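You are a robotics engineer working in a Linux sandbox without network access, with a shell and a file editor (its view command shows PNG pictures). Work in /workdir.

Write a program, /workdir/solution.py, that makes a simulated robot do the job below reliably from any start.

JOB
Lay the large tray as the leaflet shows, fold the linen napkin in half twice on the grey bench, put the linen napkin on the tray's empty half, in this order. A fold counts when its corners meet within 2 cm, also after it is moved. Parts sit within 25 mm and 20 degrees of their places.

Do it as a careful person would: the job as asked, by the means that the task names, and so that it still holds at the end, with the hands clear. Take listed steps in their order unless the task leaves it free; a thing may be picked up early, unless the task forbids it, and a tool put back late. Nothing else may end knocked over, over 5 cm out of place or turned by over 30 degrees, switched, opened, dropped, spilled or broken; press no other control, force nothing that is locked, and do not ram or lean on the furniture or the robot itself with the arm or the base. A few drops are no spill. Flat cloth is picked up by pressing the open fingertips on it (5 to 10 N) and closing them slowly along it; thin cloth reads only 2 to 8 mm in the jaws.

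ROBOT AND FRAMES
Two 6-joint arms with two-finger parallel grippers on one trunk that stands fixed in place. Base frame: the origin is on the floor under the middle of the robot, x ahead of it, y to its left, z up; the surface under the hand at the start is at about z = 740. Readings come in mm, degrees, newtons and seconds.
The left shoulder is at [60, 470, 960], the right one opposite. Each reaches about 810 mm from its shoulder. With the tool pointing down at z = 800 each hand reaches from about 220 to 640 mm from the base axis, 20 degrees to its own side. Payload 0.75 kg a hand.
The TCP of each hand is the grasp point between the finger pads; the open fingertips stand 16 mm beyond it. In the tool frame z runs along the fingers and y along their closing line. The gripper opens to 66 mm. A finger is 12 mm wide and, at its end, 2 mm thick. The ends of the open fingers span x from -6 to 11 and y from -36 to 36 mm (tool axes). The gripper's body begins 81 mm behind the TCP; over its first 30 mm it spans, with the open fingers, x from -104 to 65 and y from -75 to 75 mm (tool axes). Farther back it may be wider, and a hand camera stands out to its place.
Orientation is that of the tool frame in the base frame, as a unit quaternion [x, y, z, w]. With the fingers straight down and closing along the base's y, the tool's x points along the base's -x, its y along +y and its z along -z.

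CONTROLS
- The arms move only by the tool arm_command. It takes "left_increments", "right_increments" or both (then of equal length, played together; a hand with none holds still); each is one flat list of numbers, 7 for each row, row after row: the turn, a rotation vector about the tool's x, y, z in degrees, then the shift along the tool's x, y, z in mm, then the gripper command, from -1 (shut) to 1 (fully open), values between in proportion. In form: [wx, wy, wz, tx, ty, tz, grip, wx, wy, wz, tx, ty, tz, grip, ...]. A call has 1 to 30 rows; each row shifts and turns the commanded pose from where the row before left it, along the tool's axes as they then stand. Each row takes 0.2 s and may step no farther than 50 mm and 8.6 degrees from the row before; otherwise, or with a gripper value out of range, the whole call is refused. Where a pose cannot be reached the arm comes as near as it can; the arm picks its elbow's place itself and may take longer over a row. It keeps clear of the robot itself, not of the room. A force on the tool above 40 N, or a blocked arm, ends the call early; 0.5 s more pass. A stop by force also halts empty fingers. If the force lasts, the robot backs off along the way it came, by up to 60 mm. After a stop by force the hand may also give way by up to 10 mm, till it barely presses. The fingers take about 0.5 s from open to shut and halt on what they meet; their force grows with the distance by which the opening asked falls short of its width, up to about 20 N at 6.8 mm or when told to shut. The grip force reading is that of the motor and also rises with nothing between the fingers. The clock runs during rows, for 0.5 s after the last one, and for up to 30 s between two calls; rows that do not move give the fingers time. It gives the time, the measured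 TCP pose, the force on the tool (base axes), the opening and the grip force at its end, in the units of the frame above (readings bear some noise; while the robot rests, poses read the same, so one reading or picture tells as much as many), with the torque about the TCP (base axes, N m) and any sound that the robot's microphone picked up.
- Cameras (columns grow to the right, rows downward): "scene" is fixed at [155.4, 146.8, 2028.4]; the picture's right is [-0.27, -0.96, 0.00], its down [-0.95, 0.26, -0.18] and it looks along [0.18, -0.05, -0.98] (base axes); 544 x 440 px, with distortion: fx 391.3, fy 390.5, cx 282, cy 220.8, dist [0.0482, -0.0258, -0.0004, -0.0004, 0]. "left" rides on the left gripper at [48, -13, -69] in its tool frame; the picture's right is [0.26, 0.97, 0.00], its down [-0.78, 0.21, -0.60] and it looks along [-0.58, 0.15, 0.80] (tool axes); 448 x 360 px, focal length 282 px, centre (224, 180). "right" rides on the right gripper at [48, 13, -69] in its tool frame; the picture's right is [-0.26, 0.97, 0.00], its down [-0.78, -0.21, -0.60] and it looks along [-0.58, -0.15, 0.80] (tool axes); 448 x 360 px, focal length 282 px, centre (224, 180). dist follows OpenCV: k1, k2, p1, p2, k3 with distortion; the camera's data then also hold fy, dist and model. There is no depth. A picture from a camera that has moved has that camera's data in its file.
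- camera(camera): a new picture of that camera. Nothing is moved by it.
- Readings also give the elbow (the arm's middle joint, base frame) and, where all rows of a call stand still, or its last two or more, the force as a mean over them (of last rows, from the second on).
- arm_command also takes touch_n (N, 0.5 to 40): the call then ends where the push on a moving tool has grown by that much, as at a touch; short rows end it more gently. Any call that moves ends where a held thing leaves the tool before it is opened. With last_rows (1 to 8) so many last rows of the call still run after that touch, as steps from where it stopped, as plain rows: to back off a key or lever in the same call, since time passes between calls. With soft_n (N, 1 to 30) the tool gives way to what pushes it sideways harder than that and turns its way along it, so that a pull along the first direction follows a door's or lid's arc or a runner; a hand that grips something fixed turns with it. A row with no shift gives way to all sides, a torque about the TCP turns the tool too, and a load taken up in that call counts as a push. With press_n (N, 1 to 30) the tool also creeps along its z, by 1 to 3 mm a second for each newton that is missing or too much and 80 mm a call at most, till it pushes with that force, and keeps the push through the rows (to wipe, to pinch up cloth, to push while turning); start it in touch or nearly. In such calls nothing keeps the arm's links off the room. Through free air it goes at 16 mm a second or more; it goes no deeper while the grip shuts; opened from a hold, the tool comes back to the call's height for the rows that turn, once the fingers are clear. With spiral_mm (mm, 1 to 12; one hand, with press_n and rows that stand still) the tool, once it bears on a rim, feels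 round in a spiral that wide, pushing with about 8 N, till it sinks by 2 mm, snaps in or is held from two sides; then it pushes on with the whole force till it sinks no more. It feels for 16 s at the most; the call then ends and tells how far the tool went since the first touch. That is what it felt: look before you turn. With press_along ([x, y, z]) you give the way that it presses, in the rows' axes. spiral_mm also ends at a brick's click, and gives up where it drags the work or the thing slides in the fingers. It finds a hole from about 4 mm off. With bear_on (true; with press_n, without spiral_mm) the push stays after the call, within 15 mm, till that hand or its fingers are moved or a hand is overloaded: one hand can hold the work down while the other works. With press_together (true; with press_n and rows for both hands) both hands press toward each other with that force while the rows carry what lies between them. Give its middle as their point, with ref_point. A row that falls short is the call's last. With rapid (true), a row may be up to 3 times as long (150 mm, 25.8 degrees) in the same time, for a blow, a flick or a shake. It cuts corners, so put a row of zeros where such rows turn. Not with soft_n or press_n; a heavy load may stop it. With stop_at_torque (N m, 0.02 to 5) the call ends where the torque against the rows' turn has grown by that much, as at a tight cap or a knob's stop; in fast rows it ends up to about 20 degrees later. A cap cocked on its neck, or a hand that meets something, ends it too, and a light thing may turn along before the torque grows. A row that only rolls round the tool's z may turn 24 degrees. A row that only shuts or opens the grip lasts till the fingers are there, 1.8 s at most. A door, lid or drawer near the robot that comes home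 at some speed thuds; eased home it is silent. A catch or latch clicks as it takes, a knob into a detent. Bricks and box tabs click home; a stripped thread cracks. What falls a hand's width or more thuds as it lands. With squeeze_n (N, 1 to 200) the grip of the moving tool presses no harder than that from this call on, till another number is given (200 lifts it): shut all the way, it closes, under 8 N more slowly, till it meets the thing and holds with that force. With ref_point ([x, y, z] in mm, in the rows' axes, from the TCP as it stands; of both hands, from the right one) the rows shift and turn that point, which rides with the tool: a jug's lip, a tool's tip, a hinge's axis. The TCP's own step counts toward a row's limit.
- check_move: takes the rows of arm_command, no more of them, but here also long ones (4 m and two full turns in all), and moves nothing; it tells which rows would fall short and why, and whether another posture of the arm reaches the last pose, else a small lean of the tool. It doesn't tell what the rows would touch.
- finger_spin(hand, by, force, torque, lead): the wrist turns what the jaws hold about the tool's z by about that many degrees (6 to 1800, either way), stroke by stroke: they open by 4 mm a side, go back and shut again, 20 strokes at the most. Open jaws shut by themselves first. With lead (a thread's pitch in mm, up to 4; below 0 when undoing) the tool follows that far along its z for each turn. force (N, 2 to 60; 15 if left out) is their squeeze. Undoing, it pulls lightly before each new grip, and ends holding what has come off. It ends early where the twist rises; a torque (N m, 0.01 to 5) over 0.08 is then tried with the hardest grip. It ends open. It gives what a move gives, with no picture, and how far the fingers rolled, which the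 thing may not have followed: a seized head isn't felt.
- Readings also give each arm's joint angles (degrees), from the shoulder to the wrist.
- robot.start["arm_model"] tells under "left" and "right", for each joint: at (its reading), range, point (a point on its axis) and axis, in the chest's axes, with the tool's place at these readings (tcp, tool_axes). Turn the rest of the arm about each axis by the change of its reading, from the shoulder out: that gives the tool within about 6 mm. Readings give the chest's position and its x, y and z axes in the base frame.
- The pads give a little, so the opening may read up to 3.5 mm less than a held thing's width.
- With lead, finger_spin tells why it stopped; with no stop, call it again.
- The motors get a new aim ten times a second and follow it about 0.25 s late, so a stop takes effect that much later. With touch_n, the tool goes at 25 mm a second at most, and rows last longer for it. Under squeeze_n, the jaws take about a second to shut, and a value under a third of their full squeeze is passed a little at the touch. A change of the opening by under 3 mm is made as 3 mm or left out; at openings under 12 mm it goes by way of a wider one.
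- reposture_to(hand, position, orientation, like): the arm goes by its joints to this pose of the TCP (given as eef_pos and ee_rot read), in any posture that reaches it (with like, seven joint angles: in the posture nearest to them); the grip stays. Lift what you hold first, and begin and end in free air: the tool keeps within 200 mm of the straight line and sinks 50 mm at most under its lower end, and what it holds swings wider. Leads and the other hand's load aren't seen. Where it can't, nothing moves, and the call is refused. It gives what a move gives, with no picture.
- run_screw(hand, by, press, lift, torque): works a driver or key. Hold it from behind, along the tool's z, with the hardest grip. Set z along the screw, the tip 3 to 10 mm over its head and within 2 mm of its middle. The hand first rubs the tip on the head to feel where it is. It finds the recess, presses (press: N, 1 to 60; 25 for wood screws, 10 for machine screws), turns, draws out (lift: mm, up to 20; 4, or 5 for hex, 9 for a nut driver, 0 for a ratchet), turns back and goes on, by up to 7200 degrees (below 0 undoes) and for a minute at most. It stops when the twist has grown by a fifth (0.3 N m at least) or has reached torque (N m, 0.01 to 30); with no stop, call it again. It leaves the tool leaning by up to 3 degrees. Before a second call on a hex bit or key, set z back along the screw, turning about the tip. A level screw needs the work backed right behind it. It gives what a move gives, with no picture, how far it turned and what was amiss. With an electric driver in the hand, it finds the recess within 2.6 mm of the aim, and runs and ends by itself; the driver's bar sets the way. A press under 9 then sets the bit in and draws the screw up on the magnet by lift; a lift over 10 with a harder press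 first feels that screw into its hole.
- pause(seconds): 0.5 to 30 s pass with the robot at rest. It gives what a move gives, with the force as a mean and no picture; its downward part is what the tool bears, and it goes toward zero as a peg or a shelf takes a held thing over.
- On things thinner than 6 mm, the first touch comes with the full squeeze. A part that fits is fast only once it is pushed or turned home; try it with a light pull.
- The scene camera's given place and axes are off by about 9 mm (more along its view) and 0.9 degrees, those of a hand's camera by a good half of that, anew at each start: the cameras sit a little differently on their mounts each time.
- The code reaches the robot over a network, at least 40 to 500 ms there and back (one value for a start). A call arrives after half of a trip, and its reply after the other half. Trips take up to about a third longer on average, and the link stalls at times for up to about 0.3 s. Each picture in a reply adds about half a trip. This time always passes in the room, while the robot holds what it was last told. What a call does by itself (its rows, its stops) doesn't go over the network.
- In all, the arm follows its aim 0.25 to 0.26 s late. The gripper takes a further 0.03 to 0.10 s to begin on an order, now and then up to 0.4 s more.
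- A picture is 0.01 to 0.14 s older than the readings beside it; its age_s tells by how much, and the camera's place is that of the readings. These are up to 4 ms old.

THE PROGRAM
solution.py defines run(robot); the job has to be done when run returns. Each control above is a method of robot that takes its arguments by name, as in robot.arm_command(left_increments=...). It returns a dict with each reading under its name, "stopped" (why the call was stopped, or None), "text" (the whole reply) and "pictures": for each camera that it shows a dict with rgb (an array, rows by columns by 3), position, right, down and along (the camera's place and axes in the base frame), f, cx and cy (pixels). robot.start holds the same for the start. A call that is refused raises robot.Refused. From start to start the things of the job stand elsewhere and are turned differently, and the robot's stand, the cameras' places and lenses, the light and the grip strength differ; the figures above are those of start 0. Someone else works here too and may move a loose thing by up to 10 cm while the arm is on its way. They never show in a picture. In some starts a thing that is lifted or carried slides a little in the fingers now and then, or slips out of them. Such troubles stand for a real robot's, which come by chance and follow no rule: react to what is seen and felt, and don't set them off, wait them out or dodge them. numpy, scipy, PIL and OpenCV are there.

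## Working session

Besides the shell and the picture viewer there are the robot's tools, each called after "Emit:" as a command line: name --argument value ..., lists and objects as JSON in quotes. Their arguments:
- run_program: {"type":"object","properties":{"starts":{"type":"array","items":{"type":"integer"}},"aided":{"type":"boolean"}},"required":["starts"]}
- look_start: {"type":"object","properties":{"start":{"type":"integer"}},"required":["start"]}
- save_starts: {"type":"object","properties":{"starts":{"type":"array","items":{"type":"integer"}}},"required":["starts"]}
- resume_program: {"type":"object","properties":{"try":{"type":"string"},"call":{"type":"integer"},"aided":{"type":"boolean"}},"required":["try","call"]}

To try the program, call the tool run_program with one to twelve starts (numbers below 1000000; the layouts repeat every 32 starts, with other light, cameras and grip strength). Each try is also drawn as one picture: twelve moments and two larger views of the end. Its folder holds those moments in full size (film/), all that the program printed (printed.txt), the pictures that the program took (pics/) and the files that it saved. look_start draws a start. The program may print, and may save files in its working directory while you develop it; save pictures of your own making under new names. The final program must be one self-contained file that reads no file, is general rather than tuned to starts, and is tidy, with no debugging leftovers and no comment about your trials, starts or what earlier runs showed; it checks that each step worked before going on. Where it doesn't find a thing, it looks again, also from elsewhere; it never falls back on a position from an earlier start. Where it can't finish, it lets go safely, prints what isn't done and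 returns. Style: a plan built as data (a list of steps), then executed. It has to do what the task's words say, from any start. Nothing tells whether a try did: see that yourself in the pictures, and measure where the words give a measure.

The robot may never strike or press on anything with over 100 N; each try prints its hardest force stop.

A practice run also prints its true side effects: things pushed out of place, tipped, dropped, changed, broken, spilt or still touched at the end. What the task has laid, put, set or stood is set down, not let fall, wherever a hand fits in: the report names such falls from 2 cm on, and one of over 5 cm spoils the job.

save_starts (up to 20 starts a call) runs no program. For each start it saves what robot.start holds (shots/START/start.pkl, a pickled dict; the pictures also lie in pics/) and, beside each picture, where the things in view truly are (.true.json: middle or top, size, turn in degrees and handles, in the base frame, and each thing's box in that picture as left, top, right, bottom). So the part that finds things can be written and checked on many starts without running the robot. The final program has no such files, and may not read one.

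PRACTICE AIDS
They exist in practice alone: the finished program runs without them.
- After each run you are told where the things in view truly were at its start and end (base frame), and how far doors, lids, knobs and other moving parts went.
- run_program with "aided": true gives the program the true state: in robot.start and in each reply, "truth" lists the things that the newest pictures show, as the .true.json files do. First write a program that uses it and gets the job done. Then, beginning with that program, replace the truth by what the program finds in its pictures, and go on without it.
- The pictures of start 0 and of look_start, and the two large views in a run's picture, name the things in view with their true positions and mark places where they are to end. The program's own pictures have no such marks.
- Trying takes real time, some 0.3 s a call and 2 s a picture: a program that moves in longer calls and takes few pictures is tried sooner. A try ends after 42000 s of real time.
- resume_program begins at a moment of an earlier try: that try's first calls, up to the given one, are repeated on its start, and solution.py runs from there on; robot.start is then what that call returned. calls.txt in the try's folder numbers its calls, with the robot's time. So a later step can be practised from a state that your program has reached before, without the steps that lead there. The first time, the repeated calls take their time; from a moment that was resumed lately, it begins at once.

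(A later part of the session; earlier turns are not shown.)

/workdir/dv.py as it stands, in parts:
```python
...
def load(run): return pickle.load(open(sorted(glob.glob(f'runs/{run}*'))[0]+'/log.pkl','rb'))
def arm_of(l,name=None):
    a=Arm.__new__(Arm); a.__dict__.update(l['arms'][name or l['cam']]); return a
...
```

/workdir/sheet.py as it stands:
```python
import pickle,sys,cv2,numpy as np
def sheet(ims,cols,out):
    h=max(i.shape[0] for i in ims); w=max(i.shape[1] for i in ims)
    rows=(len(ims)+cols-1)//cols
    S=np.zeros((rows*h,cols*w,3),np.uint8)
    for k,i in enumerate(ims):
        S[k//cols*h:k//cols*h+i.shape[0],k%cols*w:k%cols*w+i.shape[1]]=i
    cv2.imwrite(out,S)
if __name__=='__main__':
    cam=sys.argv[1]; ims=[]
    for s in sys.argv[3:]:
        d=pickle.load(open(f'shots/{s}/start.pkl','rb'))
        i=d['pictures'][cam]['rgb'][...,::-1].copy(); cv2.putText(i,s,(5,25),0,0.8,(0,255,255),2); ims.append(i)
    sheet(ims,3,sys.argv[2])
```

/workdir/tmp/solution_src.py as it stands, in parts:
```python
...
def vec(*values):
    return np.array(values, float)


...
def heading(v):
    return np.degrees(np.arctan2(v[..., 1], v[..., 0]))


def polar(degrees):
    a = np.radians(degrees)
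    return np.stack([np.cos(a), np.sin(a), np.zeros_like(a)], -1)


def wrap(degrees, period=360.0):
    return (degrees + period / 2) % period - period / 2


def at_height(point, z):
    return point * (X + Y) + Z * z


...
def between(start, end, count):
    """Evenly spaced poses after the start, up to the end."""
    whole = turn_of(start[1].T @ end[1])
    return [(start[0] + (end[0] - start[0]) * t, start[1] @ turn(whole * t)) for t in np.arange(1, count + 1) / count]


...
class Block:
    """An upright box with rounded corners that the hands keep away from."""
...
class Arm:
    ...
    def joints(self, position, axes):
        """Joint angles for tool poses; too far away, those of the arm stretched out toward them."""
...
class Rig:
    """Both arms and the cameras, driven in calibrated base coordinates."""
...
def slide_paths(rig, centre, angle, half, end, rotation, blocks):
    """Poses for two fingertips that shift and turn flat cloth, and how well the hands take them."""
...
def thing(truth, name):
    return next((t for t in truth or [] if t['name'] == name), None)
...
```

```bash
cd /workdir && cat src/d_cloth.py src/y_dev.py exp.py
```

```text
def tip_pose(point, axes):
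    """The tool pose that puts the fingertips' lowest corners on cloth lying at the point."""
    corner = np.clip(axes[..., 2, :1] * -60, -6, 6)
    return point - axes[..., 0] * corner - axes[..., 2] * (TIP + 1.5), axes


def ease(arm, position, axes, blocks, opening=66.0):
    """How comfortably a pose is reached, in degrees of slack or thirds of millimetres of spare room."""
    return np.minimum(arm.slack(position, axes), (clearance(position, axes, blocks, opening) - 8) / 3)


def bar_pose(arm, centre, angle, half, pitch, lean=0.0):
    """A hand's pose at its end of a line that both hands hold; the line runs from the right hand toward angle."""
    axes = spin(polar(angle), lean) @ tool(angle + 90 + 90 * arm.side, pitch)
    return tip_pose(centre + polar(angle) * half * arm.side, axes)


def pitches_for(half):
    """The pitches at which a hand stays on its own side of the line's middle."""
    pitches = np.arange(-6.0, 49, 6)
    inward = hull(*tip_pose(np.zeros(3), tool(0, pitches)))[..., 0].max(-1)
    return pitches[inward < half - 8]


def pinch(rig, poses, opening, force=7.0):
    """Presses the open fingertips on the cloth and closes them slowly along it."""
    arms = list(poses)
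    for arm, (position, axes) in poses.items():
        arm.grip = opening / 33 - 1
        poses[arm] = position, spin(np.cross(Z, polar(heading(position - arm.shoulder))), PRESS_FLEX) @ axes
    for height, step in ((35, 20), (12, 8), (4, 5), (-3, 5)):
        rig.follow({arm: [(p + Z * height, axes)] for arm, (p, axes) in poses.items()}, step=step, touching=height < 0)
    down = np.mean([-axes[2] for _, axes in poses.values()], axis=0)
    rig.jaws(arms, *[opening] * 4, *np.arange(opening - 4, 12, -4), 0, press_n=force, press_along=[float(v) for v in unit(down)])
    for arm in arms:
        note("pinch", arm.name, "level", round(np.degrees(arm.pose[1][2, 1]) * np.sign(arm.pose[1][:, 1] @ (arm.pose[0] - arm.shoulder)), 2), "slide", arm.pose[0] - poses[arm][0], "w", arm.width, rig.reply["stopped"])
    return [arm for arm in arms if arm.width > 0.8]


PRESS_FLEX = 1.7
HANG, RUN_OUT, SWEEP = 135.0, 150.0, 25.0


def best_pitch(arm, keys, half, blocks):
    """For each candidate, the pitch at which a hand takes all of its key poses best, and how well it does."""
    pitches = pitches_for(half)
    worst = np.min([ease(arm, *bar_pose(arm, centre[..., None, :], angle[..., None], half, pitches, lean[..., None]), blocks, 20)
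                    for centre, angle, lean in keys], axis=0)
    return pitches[(np.minimum(worst, ENOUGH) - np.abs(pitches - 12) / 50).argmax(-1)], worst.max(-1)


ENOUGH = 5.0


def plan_lay(rig, centre, angle, half, blocks, front, prospect):
    """Where and how to lay down what hangs from both hands: the fold's middle, its heading, the lean and the pitches."""
    xs, ys, angles, leans = np.meshgrid(np.arange(300, 560, 20.0), np.arange(-200, 300, 25.0), angle + np.arange(-75, 76, 15),
                                        vec(-30, -20, 20, 30))
    ends, angles, leans = np.stack([xs, ys, np.full_like(xs, BENCH_Z)], -1).reshape(-1, 3), angles.ravel(), leans.ravel()
    ahead = polar(angles - 90 * np.sign(leans))
    area = np.stack([ends + ahead * forward + polar(angles) * side * (half + 20)
                     for forward in np.linspace(-RUN_OUT, SWEEP, 4) for side in np.linspace(-1, 1, 7)], 1)
    free = np.min([area[..., 0] - front] + [block.beside(area) for block in blocks], axis=(0, 2)) > 10
    cost = np.abs(angles - angle) / 100 + gap(ends - ahead * 70, centre) / 300 + (30 - np.abs(leans)) / 8
    keys = [(ends - ahead * RUN_OUT + Z * HANG, angles, leans / 4), (ends + ahead * SWEEP + Z * 5, angles, leans)]
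    for arm in rig.arms:
        free &= np.min([arm.slack(*bar_pose(arm, c[:, None], a[:, None], half, pitches_for(half), lean[:, None]))
                        for c, a, lean in keys], axis=0).max(-1) > 1
    index = np.flatnonzero(free)
    if not len(index):
        raise Trouble("there is no room to lay the napkin down")
    pitches, eases = zip(*[best_pitch(arm, [[k[index] for k in key] for key in keys], half, blocks) for arm in rig.arms])
    next_ease, next_cost = prospect(ends[index], angles[index], ahead[index])
    worst = np.min([*eases, next_ease], axis=0)
    best = np.argmax(np.minimum(worst, ENOUGH) - cost[index] - next_cost)
    note("plan", len(index), ends[index[best]], angles[index[best]], leans[index[best]], [p[best] for p in pitches], "ease", np.array([e[best] for e in (*eases, next_ease)]))
    if worst[best] < 0:
        raise Trouble("the hands cannot lay the napkin down anywhere")
    return ends[index[best]], angles[index[best]], leans[index[best]], dict(zip(rig.arms, (p[best] for p in pitches)))


def tilted(arm, point, yaw, tilt):
    """Axes with the fingers down at this yaw, then swung by tilt away from the arm's shoulder."""
    return spin(np.cross(polar(heading(point - arm.shoulder)), Z), tilt) @ tool(yaw)


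def slide_paths(rig, centre, angle, half, end, rotation, blocks):
    """Poses for two fingertips that shift and turn flat cloth, and how well the hands take them."""
    t = np.linspace(0, 1, 13)[:, None]
    yaws, tilts = (v.ravel() for v in np.meshgrid(np.arange(0, 360, 20.0), vec(0, 10, 20, 30)))
    paths, worst = {}, np.inf
    for arm in rig.arms:
        points = (centre + (end - centre) * t + polar(angle + rotation * t[:, 0]) * half * arm.side)[:, None]
        positions, axes = tip_pose(points, tilted(arm, points, yaws + rotation * t, tilts))
        inward = ((hull(positions, axes, 0) - points[..., None, :]) @ polar(angle + rotation * t)[..., None])[..., 0] * -arm.side
        eases = np.minimum(ease(arm, positions, axes, blocks, 0), (half - 8 - inward.max(-1)) / 3).min(0)
        eases[np.abs(np.diff(arm.joints(positions, axes), axis=0)).max((0, 2)) > 60] = -99
        roll = np.abs(arm.joints(positions[0], axes[0])[:, 5] - arm.angles[5])
        best = np.argmax(np.minimum(eases, ENOUGH) - tilts / 30 - roll / 200)
        paths[arm], worst = list(zip(positions[:, best], axes[:, best])), min(worst, eases[best])
        note("slide", arm.name, yaws[best], tilts[best], eases[best])
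    return paths, worst


def slide(rig, paths, force=3.0):
    for arm in paths:
        arm.grip = -1.0
    for height, step in ((60, 30), (12, 12), (-1, 5)):
        rig.follow({arm: [(path[0][0] + Z * height, path[0][1])] for arm, path in paths.items()}, step=step, touching=height < 0)
    if force > 0:
        rig.follow({arm: [(p - Z, r) for p, r in path[1:]] for arm, path in paths.items()}, step=15, touching=True, press_n=force)
    else:
        rig.follow({arm: [(p + Z * force, r) for p, r in path] for arm, path in paths.items()}, step=15, touching=True)
    note("slid", [(arm.pose[0] - path[-1][0], arm.force) for arm, path in paths.items()], rig.reply["stopped"])
    rig.follow({arm: [(arm.pose[0] + Z * 60, arm.pose[1])] for arm in paths}, step=15)


import pickle, traceback
np.set_printoptions(precision=1, suppress=True, linewidth=220)
LOG = []; NOTES = []; TAG = ['']
def note(*a):
    NOTES.append(' '.join(str(round(x, 2)) if isinstance(x, float) else str(x) for x in a))
def thing(truth, name):
    return next((t for t in truth or [] if t['name'] == name), None)
def _picture(self, name):
    r = self.robot.camera(camera=name); pic = r['pictures'][name]; self.truth = r.get('truth')
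    LOG.append(dict(tag=TAG[0], cam=name, pic=pic, truth=self.truth, scene_error=self.scene_error.copy(), arms={a.name: copy.deepcopy(a.__dict__) for a in self.arms}))
    note('pic', len(LOG) - 1, name, TAG[0])
    return View(pic)
Rig.picture = _picture
def snap(rig, tag, *cams):
    TAG[0] = tag
    for c in cams: rig.picture(c)
    TAG[0] = ''
def show(rig, tag, *arms):
    for a in arms:
        note(f"{tag} {a.name[0]} t={rig.reply['time_s']} pos {a.pose[0]} lag {a.aim[0] - a.reading[0]} {turn_of(a.aim[1] @ a.reading[1].T)} F {a.force} w {a.width} g {rig.reply[a.name + '_finger_force']} stop {rig.reply['stopped']}")
def dev(main):
    def run(robot):
        try: main(robot)
        except Exception: NOTES.append(traceback.format_exc()); print('CRASH', traceback.format_exc()[-300:])
        pickle.dump(LOG, open('log.pkl', 'wb')); open('notes.txt', 'w').write('\n'.join(NOTES) + '\n')
    return run
def key(robot): return str(np.round(robot.start['pictures']['scene']['position'][:2]).astype(int).tolist())
CAL = __CAL__
def setup(robot, fresh=False):
    rig = Rig(robot); k = key(robot)
    if k in CAL and not fresh:
        x = np.array(CAL[k]['x']); rig.left.errors, rig.right.errors, rig.scene_error = x[:12], x[12:24], x[24:30]
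        rig.truth = robot.start.get('truth'); rig.start_no = CAL[k]['start']
    else:
        calibrate(rig); rig.start_no = -1
        note('CAL', k, [round(float(v), 3) for v in np.r_[rig.left.errors, rig.right.errors, rig.scene_error]])
    return rig
def cloth(rig, tag=''):
    t = thing(rig.truth, 'linen napkin')
    if t:
        c = np.array(t['own_corners']); note('  napkin', tag, c.astype(int).tolist(), t['top_z'], t['lies_open']); return c
A = np.array
def fold(rig, tag, c0, a0, half, plan, opening, blocks):
    c1, a1, lean, P1 = plan
    d = polar(a1 - 90 * np.sign(lean)); hang = 140 - opening / 2 + 10
    top = c1 - d * RUN_OUT + Z * hang
    P0 = {a: best_pitch(a, [(c0, A(a0), A(0.))], half, blocks) for a in rig.arms}
    note(tag, 'pitches', A(list(P0.values())).ravel())
    if min(p[1] for p in P0.values()) < 0: raise Trouble('pinch')
    rig.follow({a: [bar_pose(a, c0 + Z * 90, a0, max(half + 30, 130), P0[a][0])] for a in rig.arms})
    todo = list(rig.arms)
    for k in range(3):
        held = pinch(rig, {a: bar_pose(a, c0, a0, half, P0[a][0]) for a in todo}, opening)
        snap(rig, tag + 'shut', *[a.name for a in todo])
        todo = [a for a in todo if a not in held]
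        if not todo: break
        rig.follow({a: [(a.pose[0] + Z * 30, a.pose[1])] for a in todo})
    cloth(rig, 'pinched')
    def at(c, angle, l, t): return {a: bar_pose(a, c, angle, half - 2, P0[a][0] + (P1[a] - P0[a][0]) * t, l) for a in rig.arms}
    def go(keys, **o): return rig.follow({a: [k[a] for k in keys] for a in rig.arms}, **o)
    go([at(c0 + Z * 25, a0, 0, 0)], step=10)
    if min(a.width for a in rig.arms) < 0.8: raise Trouble('lost %s' % [a.width for a in rig.arms])
    ts = np.linspace(0, 1, 5)[1:]
    go([at(c0 + Z * 25 + (top - c0 - Z * 25) * t, a0 + (a1 - a0) * t, lean / 4 * t, t) for t in ts], step=18, rest=3)
    snap(rig, tag + 'hang', 'right'); note([a.width for a in rig.arms], rig.reply['stopped'])
    go([at(top + d * 35 - Z * 20, a1, lean / 3, 1), at(c1 - d * 8 + Z * 10, a1, lean, 1), at(c1 + Z * 5, a1, lean, 1)], step=14)
    snap(rig, tag + 'laid', 'right'); note([(a.width, a.pose[0] - at(c1 + Z * 5, a1, lean, 1)[a][0]) for a in rig.arms], rig.reply['stopped'])
    rig.jaws(rig.arms, 14); go([at(c1 + d * SWEEP + Z * 5, a1, lean, 1), at(c1 + d * SWEEP + Z * 80, a1, lean / 2, 1)], step=10)
    return view(rig, tag + 'end', c1 - d * 60), d
def view(rig, tag, c):
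    rig.left.grip = rig.right.grip = 1
    rig.follow({a: [bar_pose(a, at_height(c, 910), 90, 210, 15)] for a in rig.arms}, rest=2); snap(rig, tag, 'left', 'right')
    return cloth(rig, tag)
@dev
def run(robot):
    rig = setup(robot)
    variant = [1, 33, 65, 97, 129, 161].index(rig.start_no)
    rig.follow({a: [(vec(400, a.side * 250, 960), tool(-a.side * 60))] for a in rig.arms})
    c = cloth(rig); front = 250
    blocks = [Block(vec(440, -415, 0), 0, (266, 381), 756, 70), Block(vec(337, 254, 0), 0, (153, 153), 761, 76), Block(vec(594, 213, 0), 0, (140, 140), 803, 70)]
    force, open2, in_spine, in_free, lift = [(3, 30, 22, 18, 25), (-4, 40, 22, 18, 45), (6, 36, 28, 18, 70), (3, 36, 16, 22, 25), (-7, 30, 28, 22, 45), (1.5, 44, 22, 22, 70)][variant]
    note('variant', force, open2, in_spine, in_free, lift)
    c0, a0 = c.mean(0), heading(c[0] - c[1])
    plan = plan_lay(rig, c0, a0, 124, blocks, front, lambda e, a, d: (e[:, 0] * 0 + 9, (d[:, 0] < 0) * (3 if variant % 2 else -3)))
    c, d = fold(rig, '1', c0, a0, 124, plan, 30, blocks)
    note('RESULT1', c[3] - c[0], c[2] - c[1])
    angle = heading(c[0] + c[3] - c[1] - c[2]); sign = np.sign(plan[2]); d = polar(angle - 90 * sign)
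    centre = at_height(c.mean(0), 741) + d * 62
    paths, worst = slide_paths(rig, centre, angle, 112, vec(405, -10, 741), wrap(-90 - heading(d)), blocks)
    if worst < 0: raise Trouble('slide')
    slide(rig, paths, force); c = view(rig, 'slid', vec(405, -10, 740)); note('RESULT_slid', c[3] - c[0], c[2] - c[1])
    d = polar(heading(c[0] + c[3] - c[1] - c[2]) - 90 * sign); free = at_height(c.mean(0), 741)
    P, Q = free + d * (130 - in_spine), free + d * in_free
    c0, a0, half = (P + Q) / 2, heading(Q - P), gap(P, Q) / 2
    plan = plan_lay(rig, c0, a0, half, blocks, front, lambda e, a, d: (e[:, 0] * 0 + 9, (d[:, 0] < 0) * 3))
    c, d = fold(rig, '2', c0, a0, half, plan, open2, blocks)
    note('RESULT2', np.linalg.norm(c[:, None] - c, axis=2).max(), (c - c.mean(0)).ravel())
    rig.move(rig.left, *park_pose(rig.left))
    a = rig.right; lead = unit(d - polar(plan[1])); grip = at_height(c.mean(0), 742) + d * 105 - polar(plan[1]) * 105
    yaw = heading(lead) + 90
    rig.move(a, *tip_pose(grip + Z * 80, tool(yaw, 10)))
    for k in range(2):
        held = pinch(rig, {a: tip_pose(grip, tool(yaw, 10))}, 36); snap(rig, '3shut', 'right')
        if held: break
        rig.move(a, a.pose[0] + Z * 30)
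    end = vec(440 + 52, -332 - 52, 748); via = end - X * 105
    keys = [(grip + Z * 15 + lead * 5, yaw), (vec(430, -170, 740 + lift), yaw - 30), (vec(400, -260, 748 + lift), yaw - 45), (via + Z * lift * 0.8, yaw - 45), (end - X * 30 + Z * 14, yaw - 15), (end + Z * 7, yaw)]
    for i, (p, y) in enumerate(keys):
        rig.move(a, *tip_pose(p, tool(y, 10)), step=14, rest=0)
        if i in (2, 3): snap(rig, f'3drag{i}', 'right')
    note('w', a.width); rig.jaws([a], 16); rig.move(a, a.pose[0] + Z * 60, step=12); a.grip = 1
    rig.move(a, *viewpoint(a, vec(440, -332, 748), 260, 20, 10), rest=2); snap(rig, '3end', 'right'); c = cloth(rig, 'final')
    note('RESULT3', np.linalg.norm(c[:, None] - c, axis=2).max(), thing(rig.truth, 'linen napkin')['centre'])
```

View /workdir/start0/pics/000_scene.png

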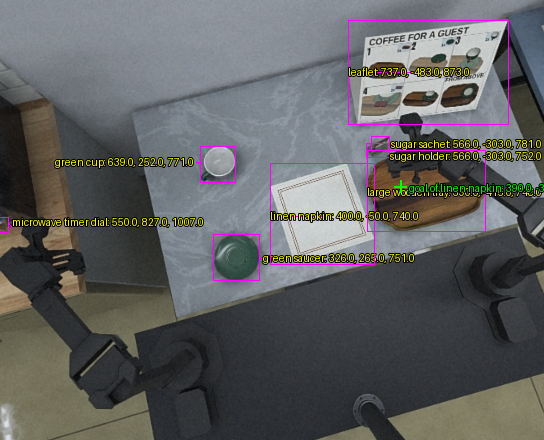

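View /workdir/tmp/a.png

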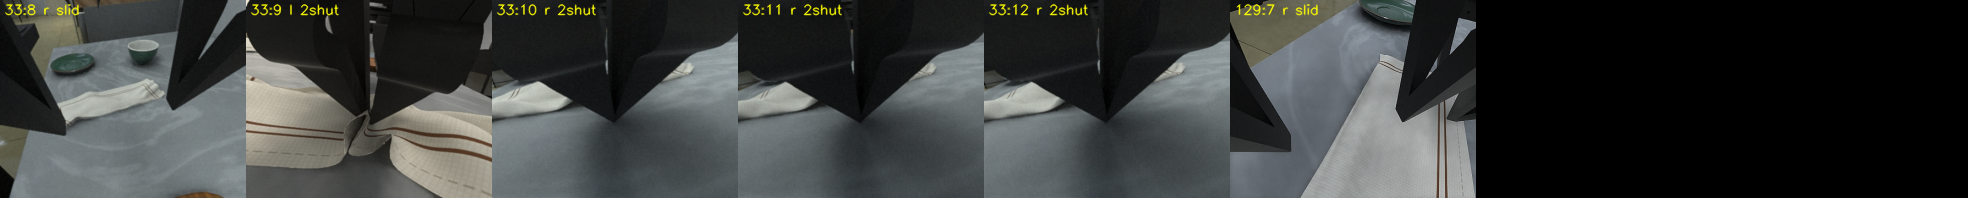

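```bash
cd /workdir && cat vw.py dv.py lay.py; python3 lay.py | head -30; ls runs | tail -20; ls runs/015_*start129* 2>/dev/null
```

```text
# vw.py run|- starts|- cols scale sel...   sel: index, a:b, tag or tag/cam-letter
from dv import *
run,starts,cols,sc,*sel=sys.argv[1:]; ims=[]
for s,L in logs(None if run=='-' else run):
    if starts!='-' and s not in starts.split(','): continue
    idx=[]
    for q in sel or [':']:
        if ':' in q: a,b=q.split(':'); idx+=list(range(len(L)))[int(a) if a else None:int(b) if b else None]
        elif q.lstrip('-').isdigit(): idx.append(int(q)%len(L))
        else:
            t,c=(q.split('/')+[''])[:2]; idx+=[i for i,l in enumerate(L) if l['tag'].startswith(t) and l['cam'].startswith(c)]
    ims+=[tile(L[i],float(sc),f'{s}:{i}') for i in sorted(set(idx))]
sheet(ims,int(cols),'tmp/a.png')
import glob,sys,time
src=''.join(open(f).read() for f in sorted(glob.glob('src/[a-y]_*.py')))
src=src.replace('__CAL__','{}')
exec(compile(src,'solution_src','exec'))
open('tmp/solution_src.py','w').write(src)
from sheet import sheet
def load(run): return pickle.load(open(sorted(glob.glob(f'runs/{run}*'))[0]+'/log.pkl','rb'))
def arm_of(l,name=None):
    a=Arm.__new__(Arm); a.__dict__.update(l['arms'][name or l['cam']]); return a
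def view_of(l):
    v=View(l['pic'])
    if l['cam']=='scene': return v.shifted(l['scene_error'])
    a=arm_of(l); return a.calibrated(v,a.angles,a.errors)
def canvas(v,sc=1):
    return cv2.resize(v.rgb[...,::-1].astype(np.uint8),None,fx=sc,fy=sc,interpolation=cv2.INTER_CUBIC)
def dots(im,px,col=(0,0,255),sc=1,r=1):
    for p in np.reshape(px,(-1,2)):
        if np.all(np.abs(p)<3000): cv2.circle(im,tuple(np.int32(((p+.5)*sc-.5)*16)),int(r*16),col,-1,cv2.LINE_AA,4)
def last(n=None):
    n=n or sorted(glob.glob('runs/*/log.pkl'))[-1].split('/')[1][:3]
    return sorted(glob.glob(f'runs/{n}*'),key=lambda r:int(r.split('start')[1].split('_')[0]))
def logs(n=None): return [(r.split('start')[1],pickle.load(open(r+'/log.pkl','rb'))) for r in last(n) if glob.glob(r+'/log.pkl')]
def tile(l,sc,label=''):
    im=l['pic']['rgb'][...,::-1].copy()
    im=cv2.rotate(im,cv2.ROTATE_180) if l['cam']!='scene' else cv2.resize(im,(448,360),interpolation=cv2.INTER_AREA)
    im=cv2.resize(im,None,fx=sc,fy=sc,interpolation=cv2.INTER_AREA if sc<1 else cv2.INTER_CUBIC)
    cv2.putText(im,f"{label} {l['cam'][0]} {l['tag']}",(4,14),0,0.45,(0,255,255),1,cv2.LINE_AA); return im
import json,glob,pickle,numpy as np
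def truth(s):
    T=json.load(open(glob.glob(f'shots/{s}/**/*scene*.true.json',recursive=True)[0]))
    T=T if isinstance(T,list) else T.get('things',T)
    return {t['name']:t for t in T}
if __name__=='__main__':
  for s in range(16):
    d=truth(s)
    f=lambda n:(str([int(v) for v in (d[n].get('centre') or d[n].get('top'))[:2]])+' %d'%d[n].get('yaw',0)).ljust(17) if n in d else '-'.ljust(17)
    print(str(s).ljust(2),*[f(n) for n in ('large wooden tray','linen napkin','green saucer','green cup','sugar holder','leaflet')])
  d=pickle.load(open('shots/0/start.pkl','rb')); print(d['arm_model']['left']['range'],d['arm_model']['right']['range']); print(d.keys())
0  [390, -415] -90   [400, -50] 0      [326, 265] -85    [639, 252] 117    [566, -303] -78   [737, -483] -98  
1  [440, -415] -90   [450, -50] 0      [337, 254] -117   [594, 213] 32     [635, -357] -95   [806, -377] -96  
2  -                 [450, 50] 0       [366, 304] -102   [646, 289] 149    -                 -                
3  [390, -165] -90   [343, 234] 0      [417, 437] 99     [656, 191] 133    [572, -59] -113   [756, -176] -99  
4  [440, -465] -90   [481, -106] 0     [359, 208] -117   [550, 223] -72    -                 -                
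5  [390, -365] -90   [400, 0] 0        [366, 334] 16     [634, 200] 46     [581, -113] -66   -                
6  [440, -465] -90   [450, -100] 0     [328, 146] 71     [638, 180] -68    [625, -276] -76   -                
7  [440, -515] -90   [450, -150] 0     [338, 184] -86    [524, 92] -37     [629, -354] -80   -                
8  [440, -415] -90   [450, -50] 0      [335, 175] 176    [521, 274] 164    [624, -261] -106  [813, -317] -84  
9  -                 [442, 42] 0       [356, 323] -86    [665, 180] -74    -                 -                
10 [390, -415] -90   [381, -53] 0      [368, 233] -86    [552, 271] 130    [582, -230] -88   [732, -438] -92  
11 [390, -365] -90   [386, 16] 0       [400, 396] -84    [582, 274] -81    [566, -218] -94   [733, -239] -95  
12 [440, -465] -90   [489, -82] 0      [342, 178] -6     [560, 204] -85    [632, -337] -81   [818, -313] -98  
13 [440, -465] -90   [466, -80] 0      [348, 207] -160   [559, 192] -155   [652, -294] -103  [811, -412] -85  
14 [390, -415] -90   [375, -53] 0      [417, 218] -5     [601, 197] 30     [579, -360] -71   -                
15 -                 [450, 50] 0       [418, 281] 174    [701, 187] 86     -                 -                
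[[-175.0, 175.0], [-104.0, 70.0], [0.0, 0.0], [2.0, 178.0], [-175.0, 175.0], [-105.0, 126.0], [-175.0, 175.0]] [[-175.0, 175.0], [-104.0, 70.0], [0.0, 0.0], [2.0, 178.0], [-175.0, 175.0], [-105.0, 126.0], [-175.0, 175.0]]
dict_keys(['stopped', 'text', 'time_s', 'left_eef_pos', 'left_ee_rot', 'left_contact_force', 'left_torque', 'left_width', 'left_finger_force', 'left_joint angles', 'left_elbow', 'right_eef_pos', 'right_ee_rot', 'right_contact_force', 'right_torque', 'right_width', 'right_finger_force', 'right_joint angles', 'right_elbow', 'chest position', 'chest axes', 'pictures', 'arm_model'])
012_start65
012_start97
013_start1
013_start129
013_start161
013_start33
013_start65
013_start97
014_start1
014_start129
014_start161
014_start33
014_start65
014_start97
015_start1
015_start129
015_start161
015_start33
015_start65
015_start97
calls.txt
film
film.png
log.pkl
notes.txt
pics
printed.txt
solution.py
```

```bash
cd /workdir && cat runs/015_start129/notes.txt | grep -v '^pic' | cut -c1-260; tail -22 runs/015_start129/calls.txt | cut -c1-250; grep -v '^pic' runs/015_start1/notes.txt | cut -c1-260 | tail -30; tail -8 runs/015_start1/calls.txt | cut -c1-250
```

```text
  napkin  [[305, 85, 740], [315, -195, 740], [595, -185, 740], [585, 95, 740]] 740.0 1.0
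variant -7 30 28 22 45
plan 139 [380. -50. 740.] 92.05 -30.0 [np.float64(12.0), np.float64(12.0)] ease [8.2 9.7 9. ]
1 pitches [12.  16.2 12.   7.6]
pinch left level -0.62 slide [ 1.9 -1.5 -0.2] w 1.5 None
pinch right level -0.6 slide [ 2.5  0.5 -1.1] w 1.5 None
  napkin pinched [[320, 84, 740], [332, -196, 740], [574, -189, 740], [570, 91, 740]] 755.0 0.9
[1.5, 1.5] None
[(1.8, array([-0.1,  4. ,  0.3])), (1.8, array([-6.1, -4.2, -1.1]))] None
  napkin 1end [[492, 89, 740], [497, -191, 740], [495, -193, 741], [493, 87, 741]] 749.0 0.46
RESULT1 [ 1. -2.  1.] [-2. -2.  1.]
slide left 220.0 0.0 4.98
slide right 260.0 20.0 1.65
slid [(array([111.5,  77.3,  -1.4]), array([ 11.3, -11.1,   5.5])), (array([-117.9, -157.2,   -2.1]), array([-6.6, -1.5, 14.1]))] None
  napkin slid [[489, 91, 740], [501, -189, 740], [499, -192, 741], [490, 88, 741]] 748.0 0.47
RESULT_slid [ 1. -3.  1.] [-2. -3.  1.]
plan 49 [420.  25. 740.] 77.15 20.0 [np.float64(36.0), np.float64(36.0)] ease [2.2 4.9 9. ]
2 pitches [ 36.  -11.8  36.    7.5]
Traceback (most recent call last):
  File "solution.py", line 614, in run
    try: main(robot)
         ~~~~^^^^^^^
  File "solution.py", line 687, in run
    c, d = fold(rig, '2', c0, a0, half, plan, open2, blocks)
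           ~~~~^^^^^^^^^^^^^^^^^^^^^^^^^^^^^^^^^^^^^^^^^^^^^
  File "solution.py", line 640, in fold
    if min(p[1] for p in P0.values()) < 0: raise Trouble('pinch')
                                           ^^^^^^^^^^^^^^^^^^^^^^
<run_path>.Trouble: pinch

7 14.8 s arm_command
8 14.8 s camera
9 14.9 s camera
10 16.3 s arm_command
11 19.3 s arm_command
12 19.4 s camera
13 23.6 s arm_command
14 23.6 s camera
15 25.1 s arm_command
16 28.0 s arm_command
17 30.2 s arm_command
18 30.3 s camera
19 30.4 s camera
20 35.5 s arm_command
21 38.9 s arm_command
22 42.3 s arm_command
23 45.7 s arm_command
24 46.4 s arm_command
25 48.8 s arm_command
26 49.8 s arm_command
27 49.9 s camera
28 50.0 s camera
pinch right level -0.01 slide [7.2 5.2 0.1] w 1.7 None
  napkin pinched [[329, 87, 740], [341, -193, 740], [582, -186, 740], [571, 94, 740]] 766.0 0.89
[1.7, 1.7] None
[(1.7, array([ 3. , -0.6, -0.4])), (1.7, array([-4.9, -2.6,  1.2]))] None
  napkin 1end [[486, 88, 740], [487, -190, 740], [495, -193, 741], [486, 87, 741]] 755.0 0.45
RESULT1 [ 0. -1.  1.] [ 8. -3.  1.]
slide left 220.0 0.0 5.09
slide right 260.0 20.0 1.62
Traceback (most recent call last):
  File "solution.py", line 614, in run
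    try: main(robot)
         ~~~~^^^^^^^
  File "solution.py", line 682, in run
    slide(rig, paths, force); c = view(rig, 'slid', vec(405, -10, 740)); note('RESULT_slid', c[3] - c[0], c[2] - c[1])
    ~~~~~^^^^^^^^^^^^^^^^^^^
  File "solution.py", line 585, in slide
    rig.follow({arm: [(p - Z, r) for p, r in path[1:]] for arm, path in paths.items()}, step=15, touching=True, press_n=force)
    ~~~~~~~~~~^^^^^^^^^^^^^^^^^^^^^^^^^^^^^^^^^^^^^^^^^^^^^^^^^^^^^^^^^^^^^^^^^^^^^^^^^^^^^^^^^^^^^^^^^^^^^^^^^^^^^^^^^^^^^^^^
  File "solution.py", line 305, in follow
    stopped = self.send({arm: rows[arm] + rows[arm][-1:] * rest for arm in paths}, **options)
  File "solution.py", line 281, in send
    self.reply = self.robot.arm_command(**increments, **options)
                 ~~~~~~~~~~~~~~~~~~~~~~^^^^^^^^^^^^^^^^^^^^^^^^^
Refused: row 1 steps farther than a row can; nothing moved

16 31.5 s arm_command
17 33.9 s arm_command
18 34.1 s camera
19 34.4 s camera
20 39.6 s arm_command
21 42.9 s arm_command
22 46.2 s arm_command
23 49.4 s arm_command
```

View /workdir/runs/015_start129/film.png

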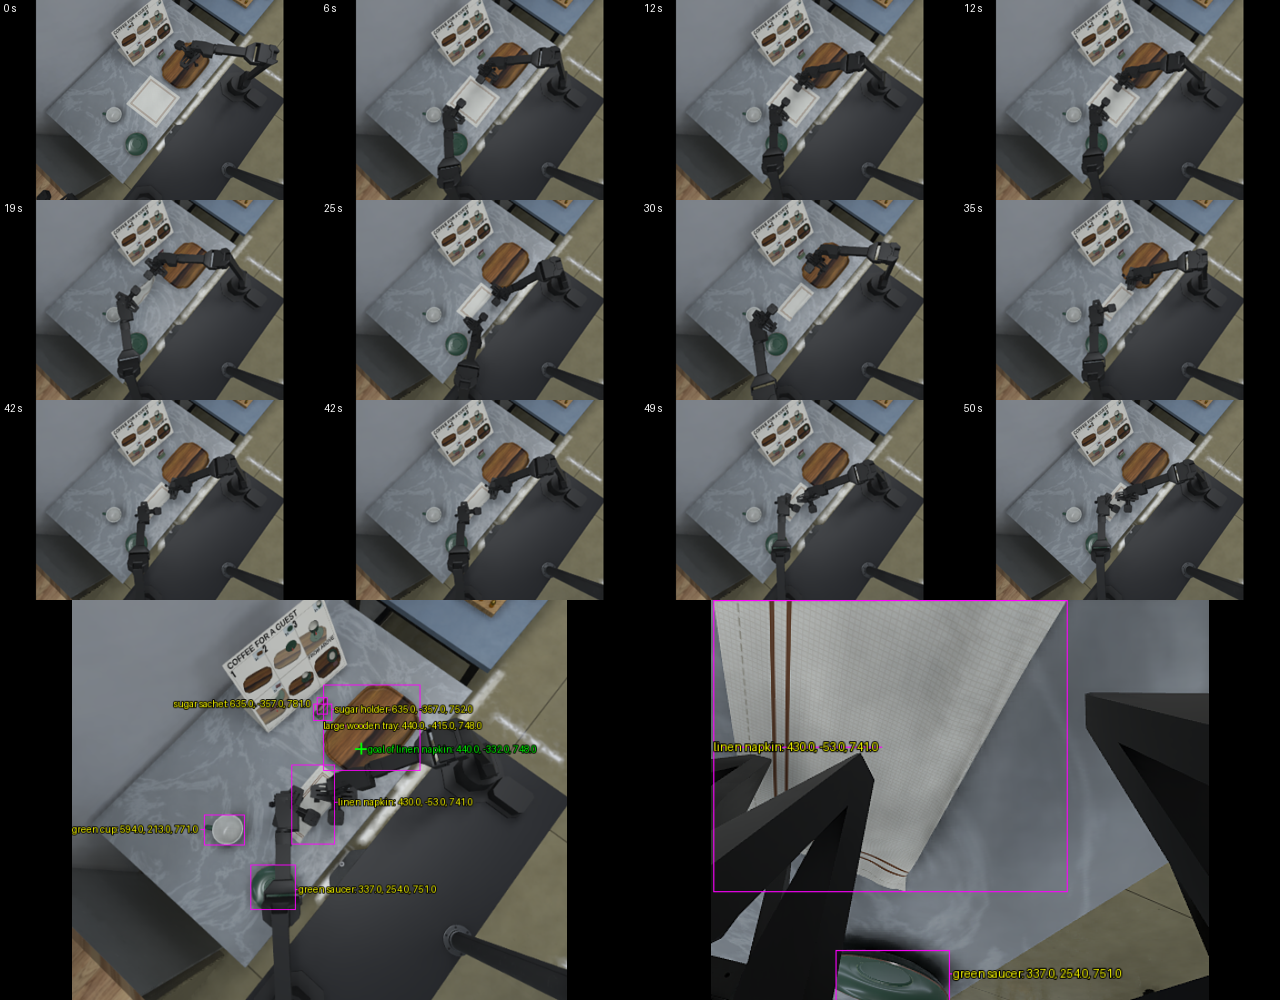

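```bash
cd /workdir && cat > t8.py <<'EOF'
from dv import *
L=load('015_start129'); l=[x for x in L if x['tag']=='1end'][-1]
rig=Rig.__new__(Rig); rig.left,rig.right=arm_of(l,'left'),arm_of(l,'right'); rig.arms=rig.left,rig.right
c=np.array(thing(l['truth'],'linen napkin')['own_corners'])
blocks = [Block(vec(440, -415, 0), 0, (266, 381), 756, 70), Block(vec(337, 254, 0), 0, (153, 153), 761, 76), Block(vec(594, 213, 0), 0, (140, 140), 803, 70)]
angle = heading(c[0] + c[3] - c[1] - c[2]); sign=-1; d = polar(angle - 90 * sign)
centre = at_height(c.mean(0), 741) + d * 62
paths, worst = slide_paths(rig, centre, angle, 112, vec(405, -10, 741), wrap(-90 - heading(d)), blocks)
for a in rig.arms:
    print(a.name,a.angles,a.errors[:6])
    for p in paths[a][::3]: print(p[0],a.joints(*p))
    st=a.pose; en=(paths[a][0][0]+Z*60,paths[a][0][1])
    for p in between(st,en,6): print('  ',a.joints(*p))
EOF
python3 t8.py
```

```text
left [ 33.3  22.6  83.6  16.8  65.2 -61.3] [ 1.1  0.   0.2 -2.7 -0.5 -0.1]
[430.9  59.2 758.5] [ 47.9  55.2  59.2   0.   65.6 -92.1]
[381.6  61.  758.5] [ 51.8  48.5  72.8   0.   58.7 -65.9]
[338.9  47.3 758.5] [ 56.6  46.   77.8   0.   56.2 -38.8]
[308.2  21.8 758.5] [ 61.   47.1  75.7   0.   57.2 -12. ]
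[293.  -10.  758.5] [64.1 51.  67.8 -0.  61.3 13.4]
   [ 36.7  26.7  80.7  12.1  65.4 -66.7]
   [ 39.   30.9  77.2   9.9  66.4 -71.8]
   [ 41.3  35.3  73.2   7.5  67.5 -76.8]
   [ 43.5  39.8  68.7   5.1  68.9 -81.8]
   [ 45.8  44.6  63.6   2.6  70.6 -86.9]
   [ 47.9  49.7  57.8   0.   72.5 -92.1]
right [ 23.5  14.6  97.3  14.7  62.4 -75.7] [-0.2 -0.   0.2  1.2 -0.1  2.1]
[ 429.8 -162.8  759. ] [ 39.8  34.1 105.3  -0.5  20.5 140.2]
[ 463.2 -143.1  758.3] [ 39.1  39.1  95.   -0.5  25.9 117.2]
[ 492.7 -112.5  757.5] [39.6 45.4 82.2 -0.1 32.4 95. ]
[515.4 -70.2 757.9] [41.2 53.2 66.   0.3 40.8 74.1]
[518.5 -15.5 758.6] [44.7 62.7 46.4  0.2 50.9 55.3]
   [ 27.   17.2  96.8  11.5  60.3 -96.6]
   [  30.7   19.2   97.2    6.9   56.5 -119.4]
   [  34.    20.8   98.7    2.8   51.  -142.3]
   [  36.7   22.3  100.8   -0.5   44.  -165.9]
   [ 38.7  24.  103.1  -2.   36.4 168.8]
   [ 39.8  26.1 104.7  -0.4  29.2 140.1]
```

```bash
cd /workdir; for r in 013 014 015; do for d in runs/${r}_*; do echo "$d: $(grep -E '^pinch' $d/notes.txt | sed -E 's/pinch (l|r)[a-z]* level ([-0-9.]*) slide \[(.*)\] w ([-0-9.]*) .*/\1 \2 (\3) w\4;/' | tr -s ' ' | tr '\n' ' ')"; done; done | cut -c1-420
```

```text
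runs/013_start1: pinch left level 0.06 0.92 slide [ 4.9 -6.8 -0.1] w 1.7 pinch right level 0.03 -0.53 slide [ 6.7 5. -0.2] w 2.0 pinch left level -5.64 -3.79 slide [-54.5 47.1 2.2] w 0.0 pinch right level 1.97 0.59 slide [0.6 1. 1.4] w 0.0 pinch left level -3.56 -1.13 slide [-49.5 43. 2. ] w 1.5 pinch right level 0.33 0.8 slide [-5.3 7. 1.6] w 0.0 pinch right level -1.16 0.45 slide [-2.7 4.3 1.5] w 0.0 
runs/013_start129: pinch left level 0.12 0.12 slide [ 0.7 -3. -0.4] w 1.8 pinch right level 0.12 -0.21 slide [ 4.2 1. -1.1] w 1.8 pinch left level -1.38 -0.25 slide [-10.1 4.7 1.7] w 2.0 pinch right level -0.05 0.65 slide [-7.1 10. 0.6] w 0.0 pinch right level -0.25 0.4 slide [-5.4 10.4 0.5] w 0.0 pinch right level -0.42 0.51 slide [-3.4 9.5 0.6] w 0.0 
runs/013_start161: pinch left level -0.15 0.39 slide [ 2.9 -2. -1.2] w 1.7 pinch right level 0.21 -0.27 slide [ 3.2 0.6 -1.1] w 1.7 pinch left level 0.38 0.57 slide [ 0.9 -0.5 1. ] w 25.6 pinch right level -0.16 0.22 slide [-0.8 3. 0.8] w 25.6 
runs/013_start33: pinch left level -0.19 0.45 slide [ 4.2 -2.1 -0.2] w 1.6 pinch right level 0.35 -1.11 slide [ 5.3 3. -1.3] w 1.6 pinch left level -4.96 -2.99 slide [-32.5 22.3 2.7] w 1.7 pinch right level 1.71 0.4 slide [2.4 4.3 0.7] w 3.6 
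runs/013_start65: pinch left level -0.19 0.36 slide [ 3.2 -4. -1.4] w 1.5 pinch right level 0.12 -0.53 slide [ 6.9 3.6 -0.4] w 1.5 pinch left level -2.97 -1.84 slide [-14.9 10.5 1. ] w 0.0 pinch right level 1.03 0.24 slide [-6.3 2.7 1. ] w 0.0 pinch left level -2.86 -0.05 slide [-15.3 8.2 0.9] w 17.9 pinch right level 0.06 0.05 slide [-3. 1.3 1.1] w 18.5 
runs/013_start97: pinch left level -0.07 0.72 slide [ 4.1 -3.8 -1.5] w 1.6 pinch right level 0.59 -0.32 slide [ 2.6 1.5 -0.7] w 1.6 pinch left level -5.29 -3.61 slide [-36.9 31.6 0.8] w 0.0 pinch right level 1.35 0.69 slide [-0.4 -1. 0.9] w 0.0 pinch left level -1.43 0.8 slide [-29.7 23.5 1.2] w 26.8 pinch right level -0.47 -0.22 slide [-4.3 -2.9 1.3] w 28.4 
runs/014_start1: l -0.08 ( 6.2 -4.2 0. ) w1.7; r -0.38 ( 2.4 3.2 -0.1) w1.7; 
runs/014_start129: l -0.49 ( 2.8 -0.5 -0.4) w1.8; r -0.97 ( 1.7 0.4 -1.2) w1.8; 
runs/014_start161: l -0.31 ( 2.6 -2.5 -1.3) w1.5; r -0.71 ( 2.3 2.2 -0.6) w1.5; 
runs/014_start33: l -0.2 ( 4.2 -3.3 0.5) w1.6; r -1.0 ( 2.8 -0.5 -0.9) w0.0; r -0.43 ( 6.2 2.3 -1. ) w2.0; 
runs/014_start65: l -0.48 ( 1.6 -2.5 -1. ) w0.0; r -0.23 ( 5.5 4.2 -0.6) w1.4; l 0.03 ( 5.8 -3.1 -1. ) w1.7; 
runs/014_start97: l -0.7 ( 1.5 -2.1 -1.4) w1.0; r -0.36 ( 5.2 2.9 -0.7) w1.2; 
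runs/015_start1: l -0.2 ( 5.6 -2.9 0.3) w1.7; r -0.01 (7.2 5.2 0.1) w1.7; 
runs/015_start129: l -0.62 ( 1.9 -1.5 -0.2) w1.5; r -0.6 ( 2.5 0.5 -1.1) w1.5; 
runs/015_start161: l -0.62 ( 3.4 -2.3 -0.9) w1.5; r -1.1 ( 2.4 -0.4 -0.7) w0.9; 
runs/015_start33: l -0.64 ( 1.9 -1.7 0.8) w0.0; r -0.47 ( 2.8 2.3 -0.7) w1.7; l 0.43 ( 7.2 -7.6 0.4) w1.8; l -0.48 ( 5.3 -4.2 1.4) w1.7; r -0.14 ( 8.9 0. -1. ) w0.0; r -0.29 ( 9. -2.4 -0.7) w0.0; r -0.29 ( 9.5 1. -0.9) w0.0; 
runs/015_start65: l -0.25 ( 3.5 -4.8 -1. ) w1.5; r 0.15 ( 8.4 2.6 -0.1) w1.5; 
runs/015_start97: l -0.69 ( 3.2 -0.3 -1.3) w1.6; r -0.89 ( 1.7 1.7 -0.2) w1.6; 
```

```bash
cd /workdir && cat cache.py; python3 -c "
import json; c=json.load(open('cal.json')); print([v['start'] for v in c.values()])
from dv import *
L=load('015_start129'); print(thing(L[-1]['truth'],'linen napkin')); print([t for t in L[-1]['truth'] if t['name']!='linen napkin'])
print(pickle.load(open('shots/0/start.pkl','rb'))['text'][:1500])"; ls shots
```

```text
import glob,json,re,os
C=json.load(open('cal.json')) if os.path.exists('cal.json') else {}
for f in sorted(glob.glob('runs/*/notes.txt')):
    for l in open(f):
        m=re.match(r'CAL (\[.*?\]) (\[.*\])',l)
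        if m: C[m[1]]=dict(x=json.loads(m[2]),start=int(f.split('start')[1].split('/')[0].split('_')[0]))
json.dump(C,open('cal.json','w'))
[1, 129, 161, 3, 33, 65, 97]
{'name': 'linen napkin', 'centre': [430.0, -53.0, 741.0], 'corners': [[366.0, 82.0, 742.0], [376.0, -194.0, 741.0], [499.0, -192.0, 741.0], [489.0, 91.0, 740.0]], 'top_z': 748.0, 'own_corners': [[489.0, 91.0, 740.0], [501.0, -189.0, 740.0], [499.0, -192.0, 741.0], [490.0, 88.0, 741.0]], 'lies_open': 0.47}
[{'name': 'green saucer', 'centre': [337.0, 254.0, 751.0], 'size': [153.0, 153.0, 21.0], 'yaw': -117.0, 'tilt': 0, 'foot_top_z': [740.0, 761.0]}, {'name': 'green cup', 'centre': [594.0, 213.0, 771.0], 'size': [137.0, 104.0, 63.0], 'yaw': 32.0, 'tilt': 0, 'foot_top_z': [740.0, 803.0], 'handles': [[648.0, 246.0, 777.0]]}, {'name': 'sugar sachet', 'centre': [635.0, -357.0, 781.0], 'size': [50.0, 72.0, 5.0], 'yaw': -95.0, 'tilt': 90, 'foot_top_z': [745.0, 817.0]}, {'name': 'grey bench', 'top': [610.0, -150.0, 740.0], 'size': [1280.0, 720.0], 'yaw': -90.0}, {'name': "tray's empty half", 'top': [440.0, -332.0, 748.0], 'size': [174.0, 190.0], 'yaw': -90.0}, {'name': 'large wooden tray', 'centre': [440.0, -415.0, 748.0], 'size': [381.0, 266.0, 16.0], 'yaw': -90.0, 'tilt': 0, 'foot_top_z': [740.0, 756.0]}, {'name': 'sugar holder', 'centre': [635.0, -357.0, 752.0], 'size': [64.0, 40.0, 24.0], 'yaw': -95.0, 'tilt': 0, 'foot_top_z': [740.0, 764.0]}]
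time_s: 0.0
left_eef_pos: [369.5, 661.1, 1028.9]
left_ee_rot: [0.0, 1.0, -0.01, -0.015]
left_contact_force: [-0.6, 0.0, -0.2]
left_torque: [0.02, 0.0, 0.0]
left_width: 65.9
left_finger_force: 0.1
left_joint angles: [-31.7, 2.5, 0.0, 93.0, 0.0, 86.7, -31.7]
left_elbow: [122.2, 508.0, 1257.0]
right_eef_pos: [404.7, -272.4, 994.9]
right_ee_rot: [-0.001, 1.0, -0.003, -0.004]
right_contact_force: [-0.6, 0.9, -0.3]
right_torque: [0.01, 0.03, 0.0]
right_width: 65.9
right_finger_force: 0.0
right_joint angles: [29.9, 8.7, 0.0, 91.5, -0.1, 80.4, 29.7]
right_elbow: [150.0, -417.9, 1248.1]
chest position: [0.0, 0.0, 959.8]
chest axes: [[1.0, 0.0, 0.0], [0.0, 1.0, 0.0], [0.0, 0.0, 1.0]]
0
1
10
11
12
128
129
13
14
15
160
161
193
2
225
3
32
33
4
5
6
64
65
7
8
9
96
97
```

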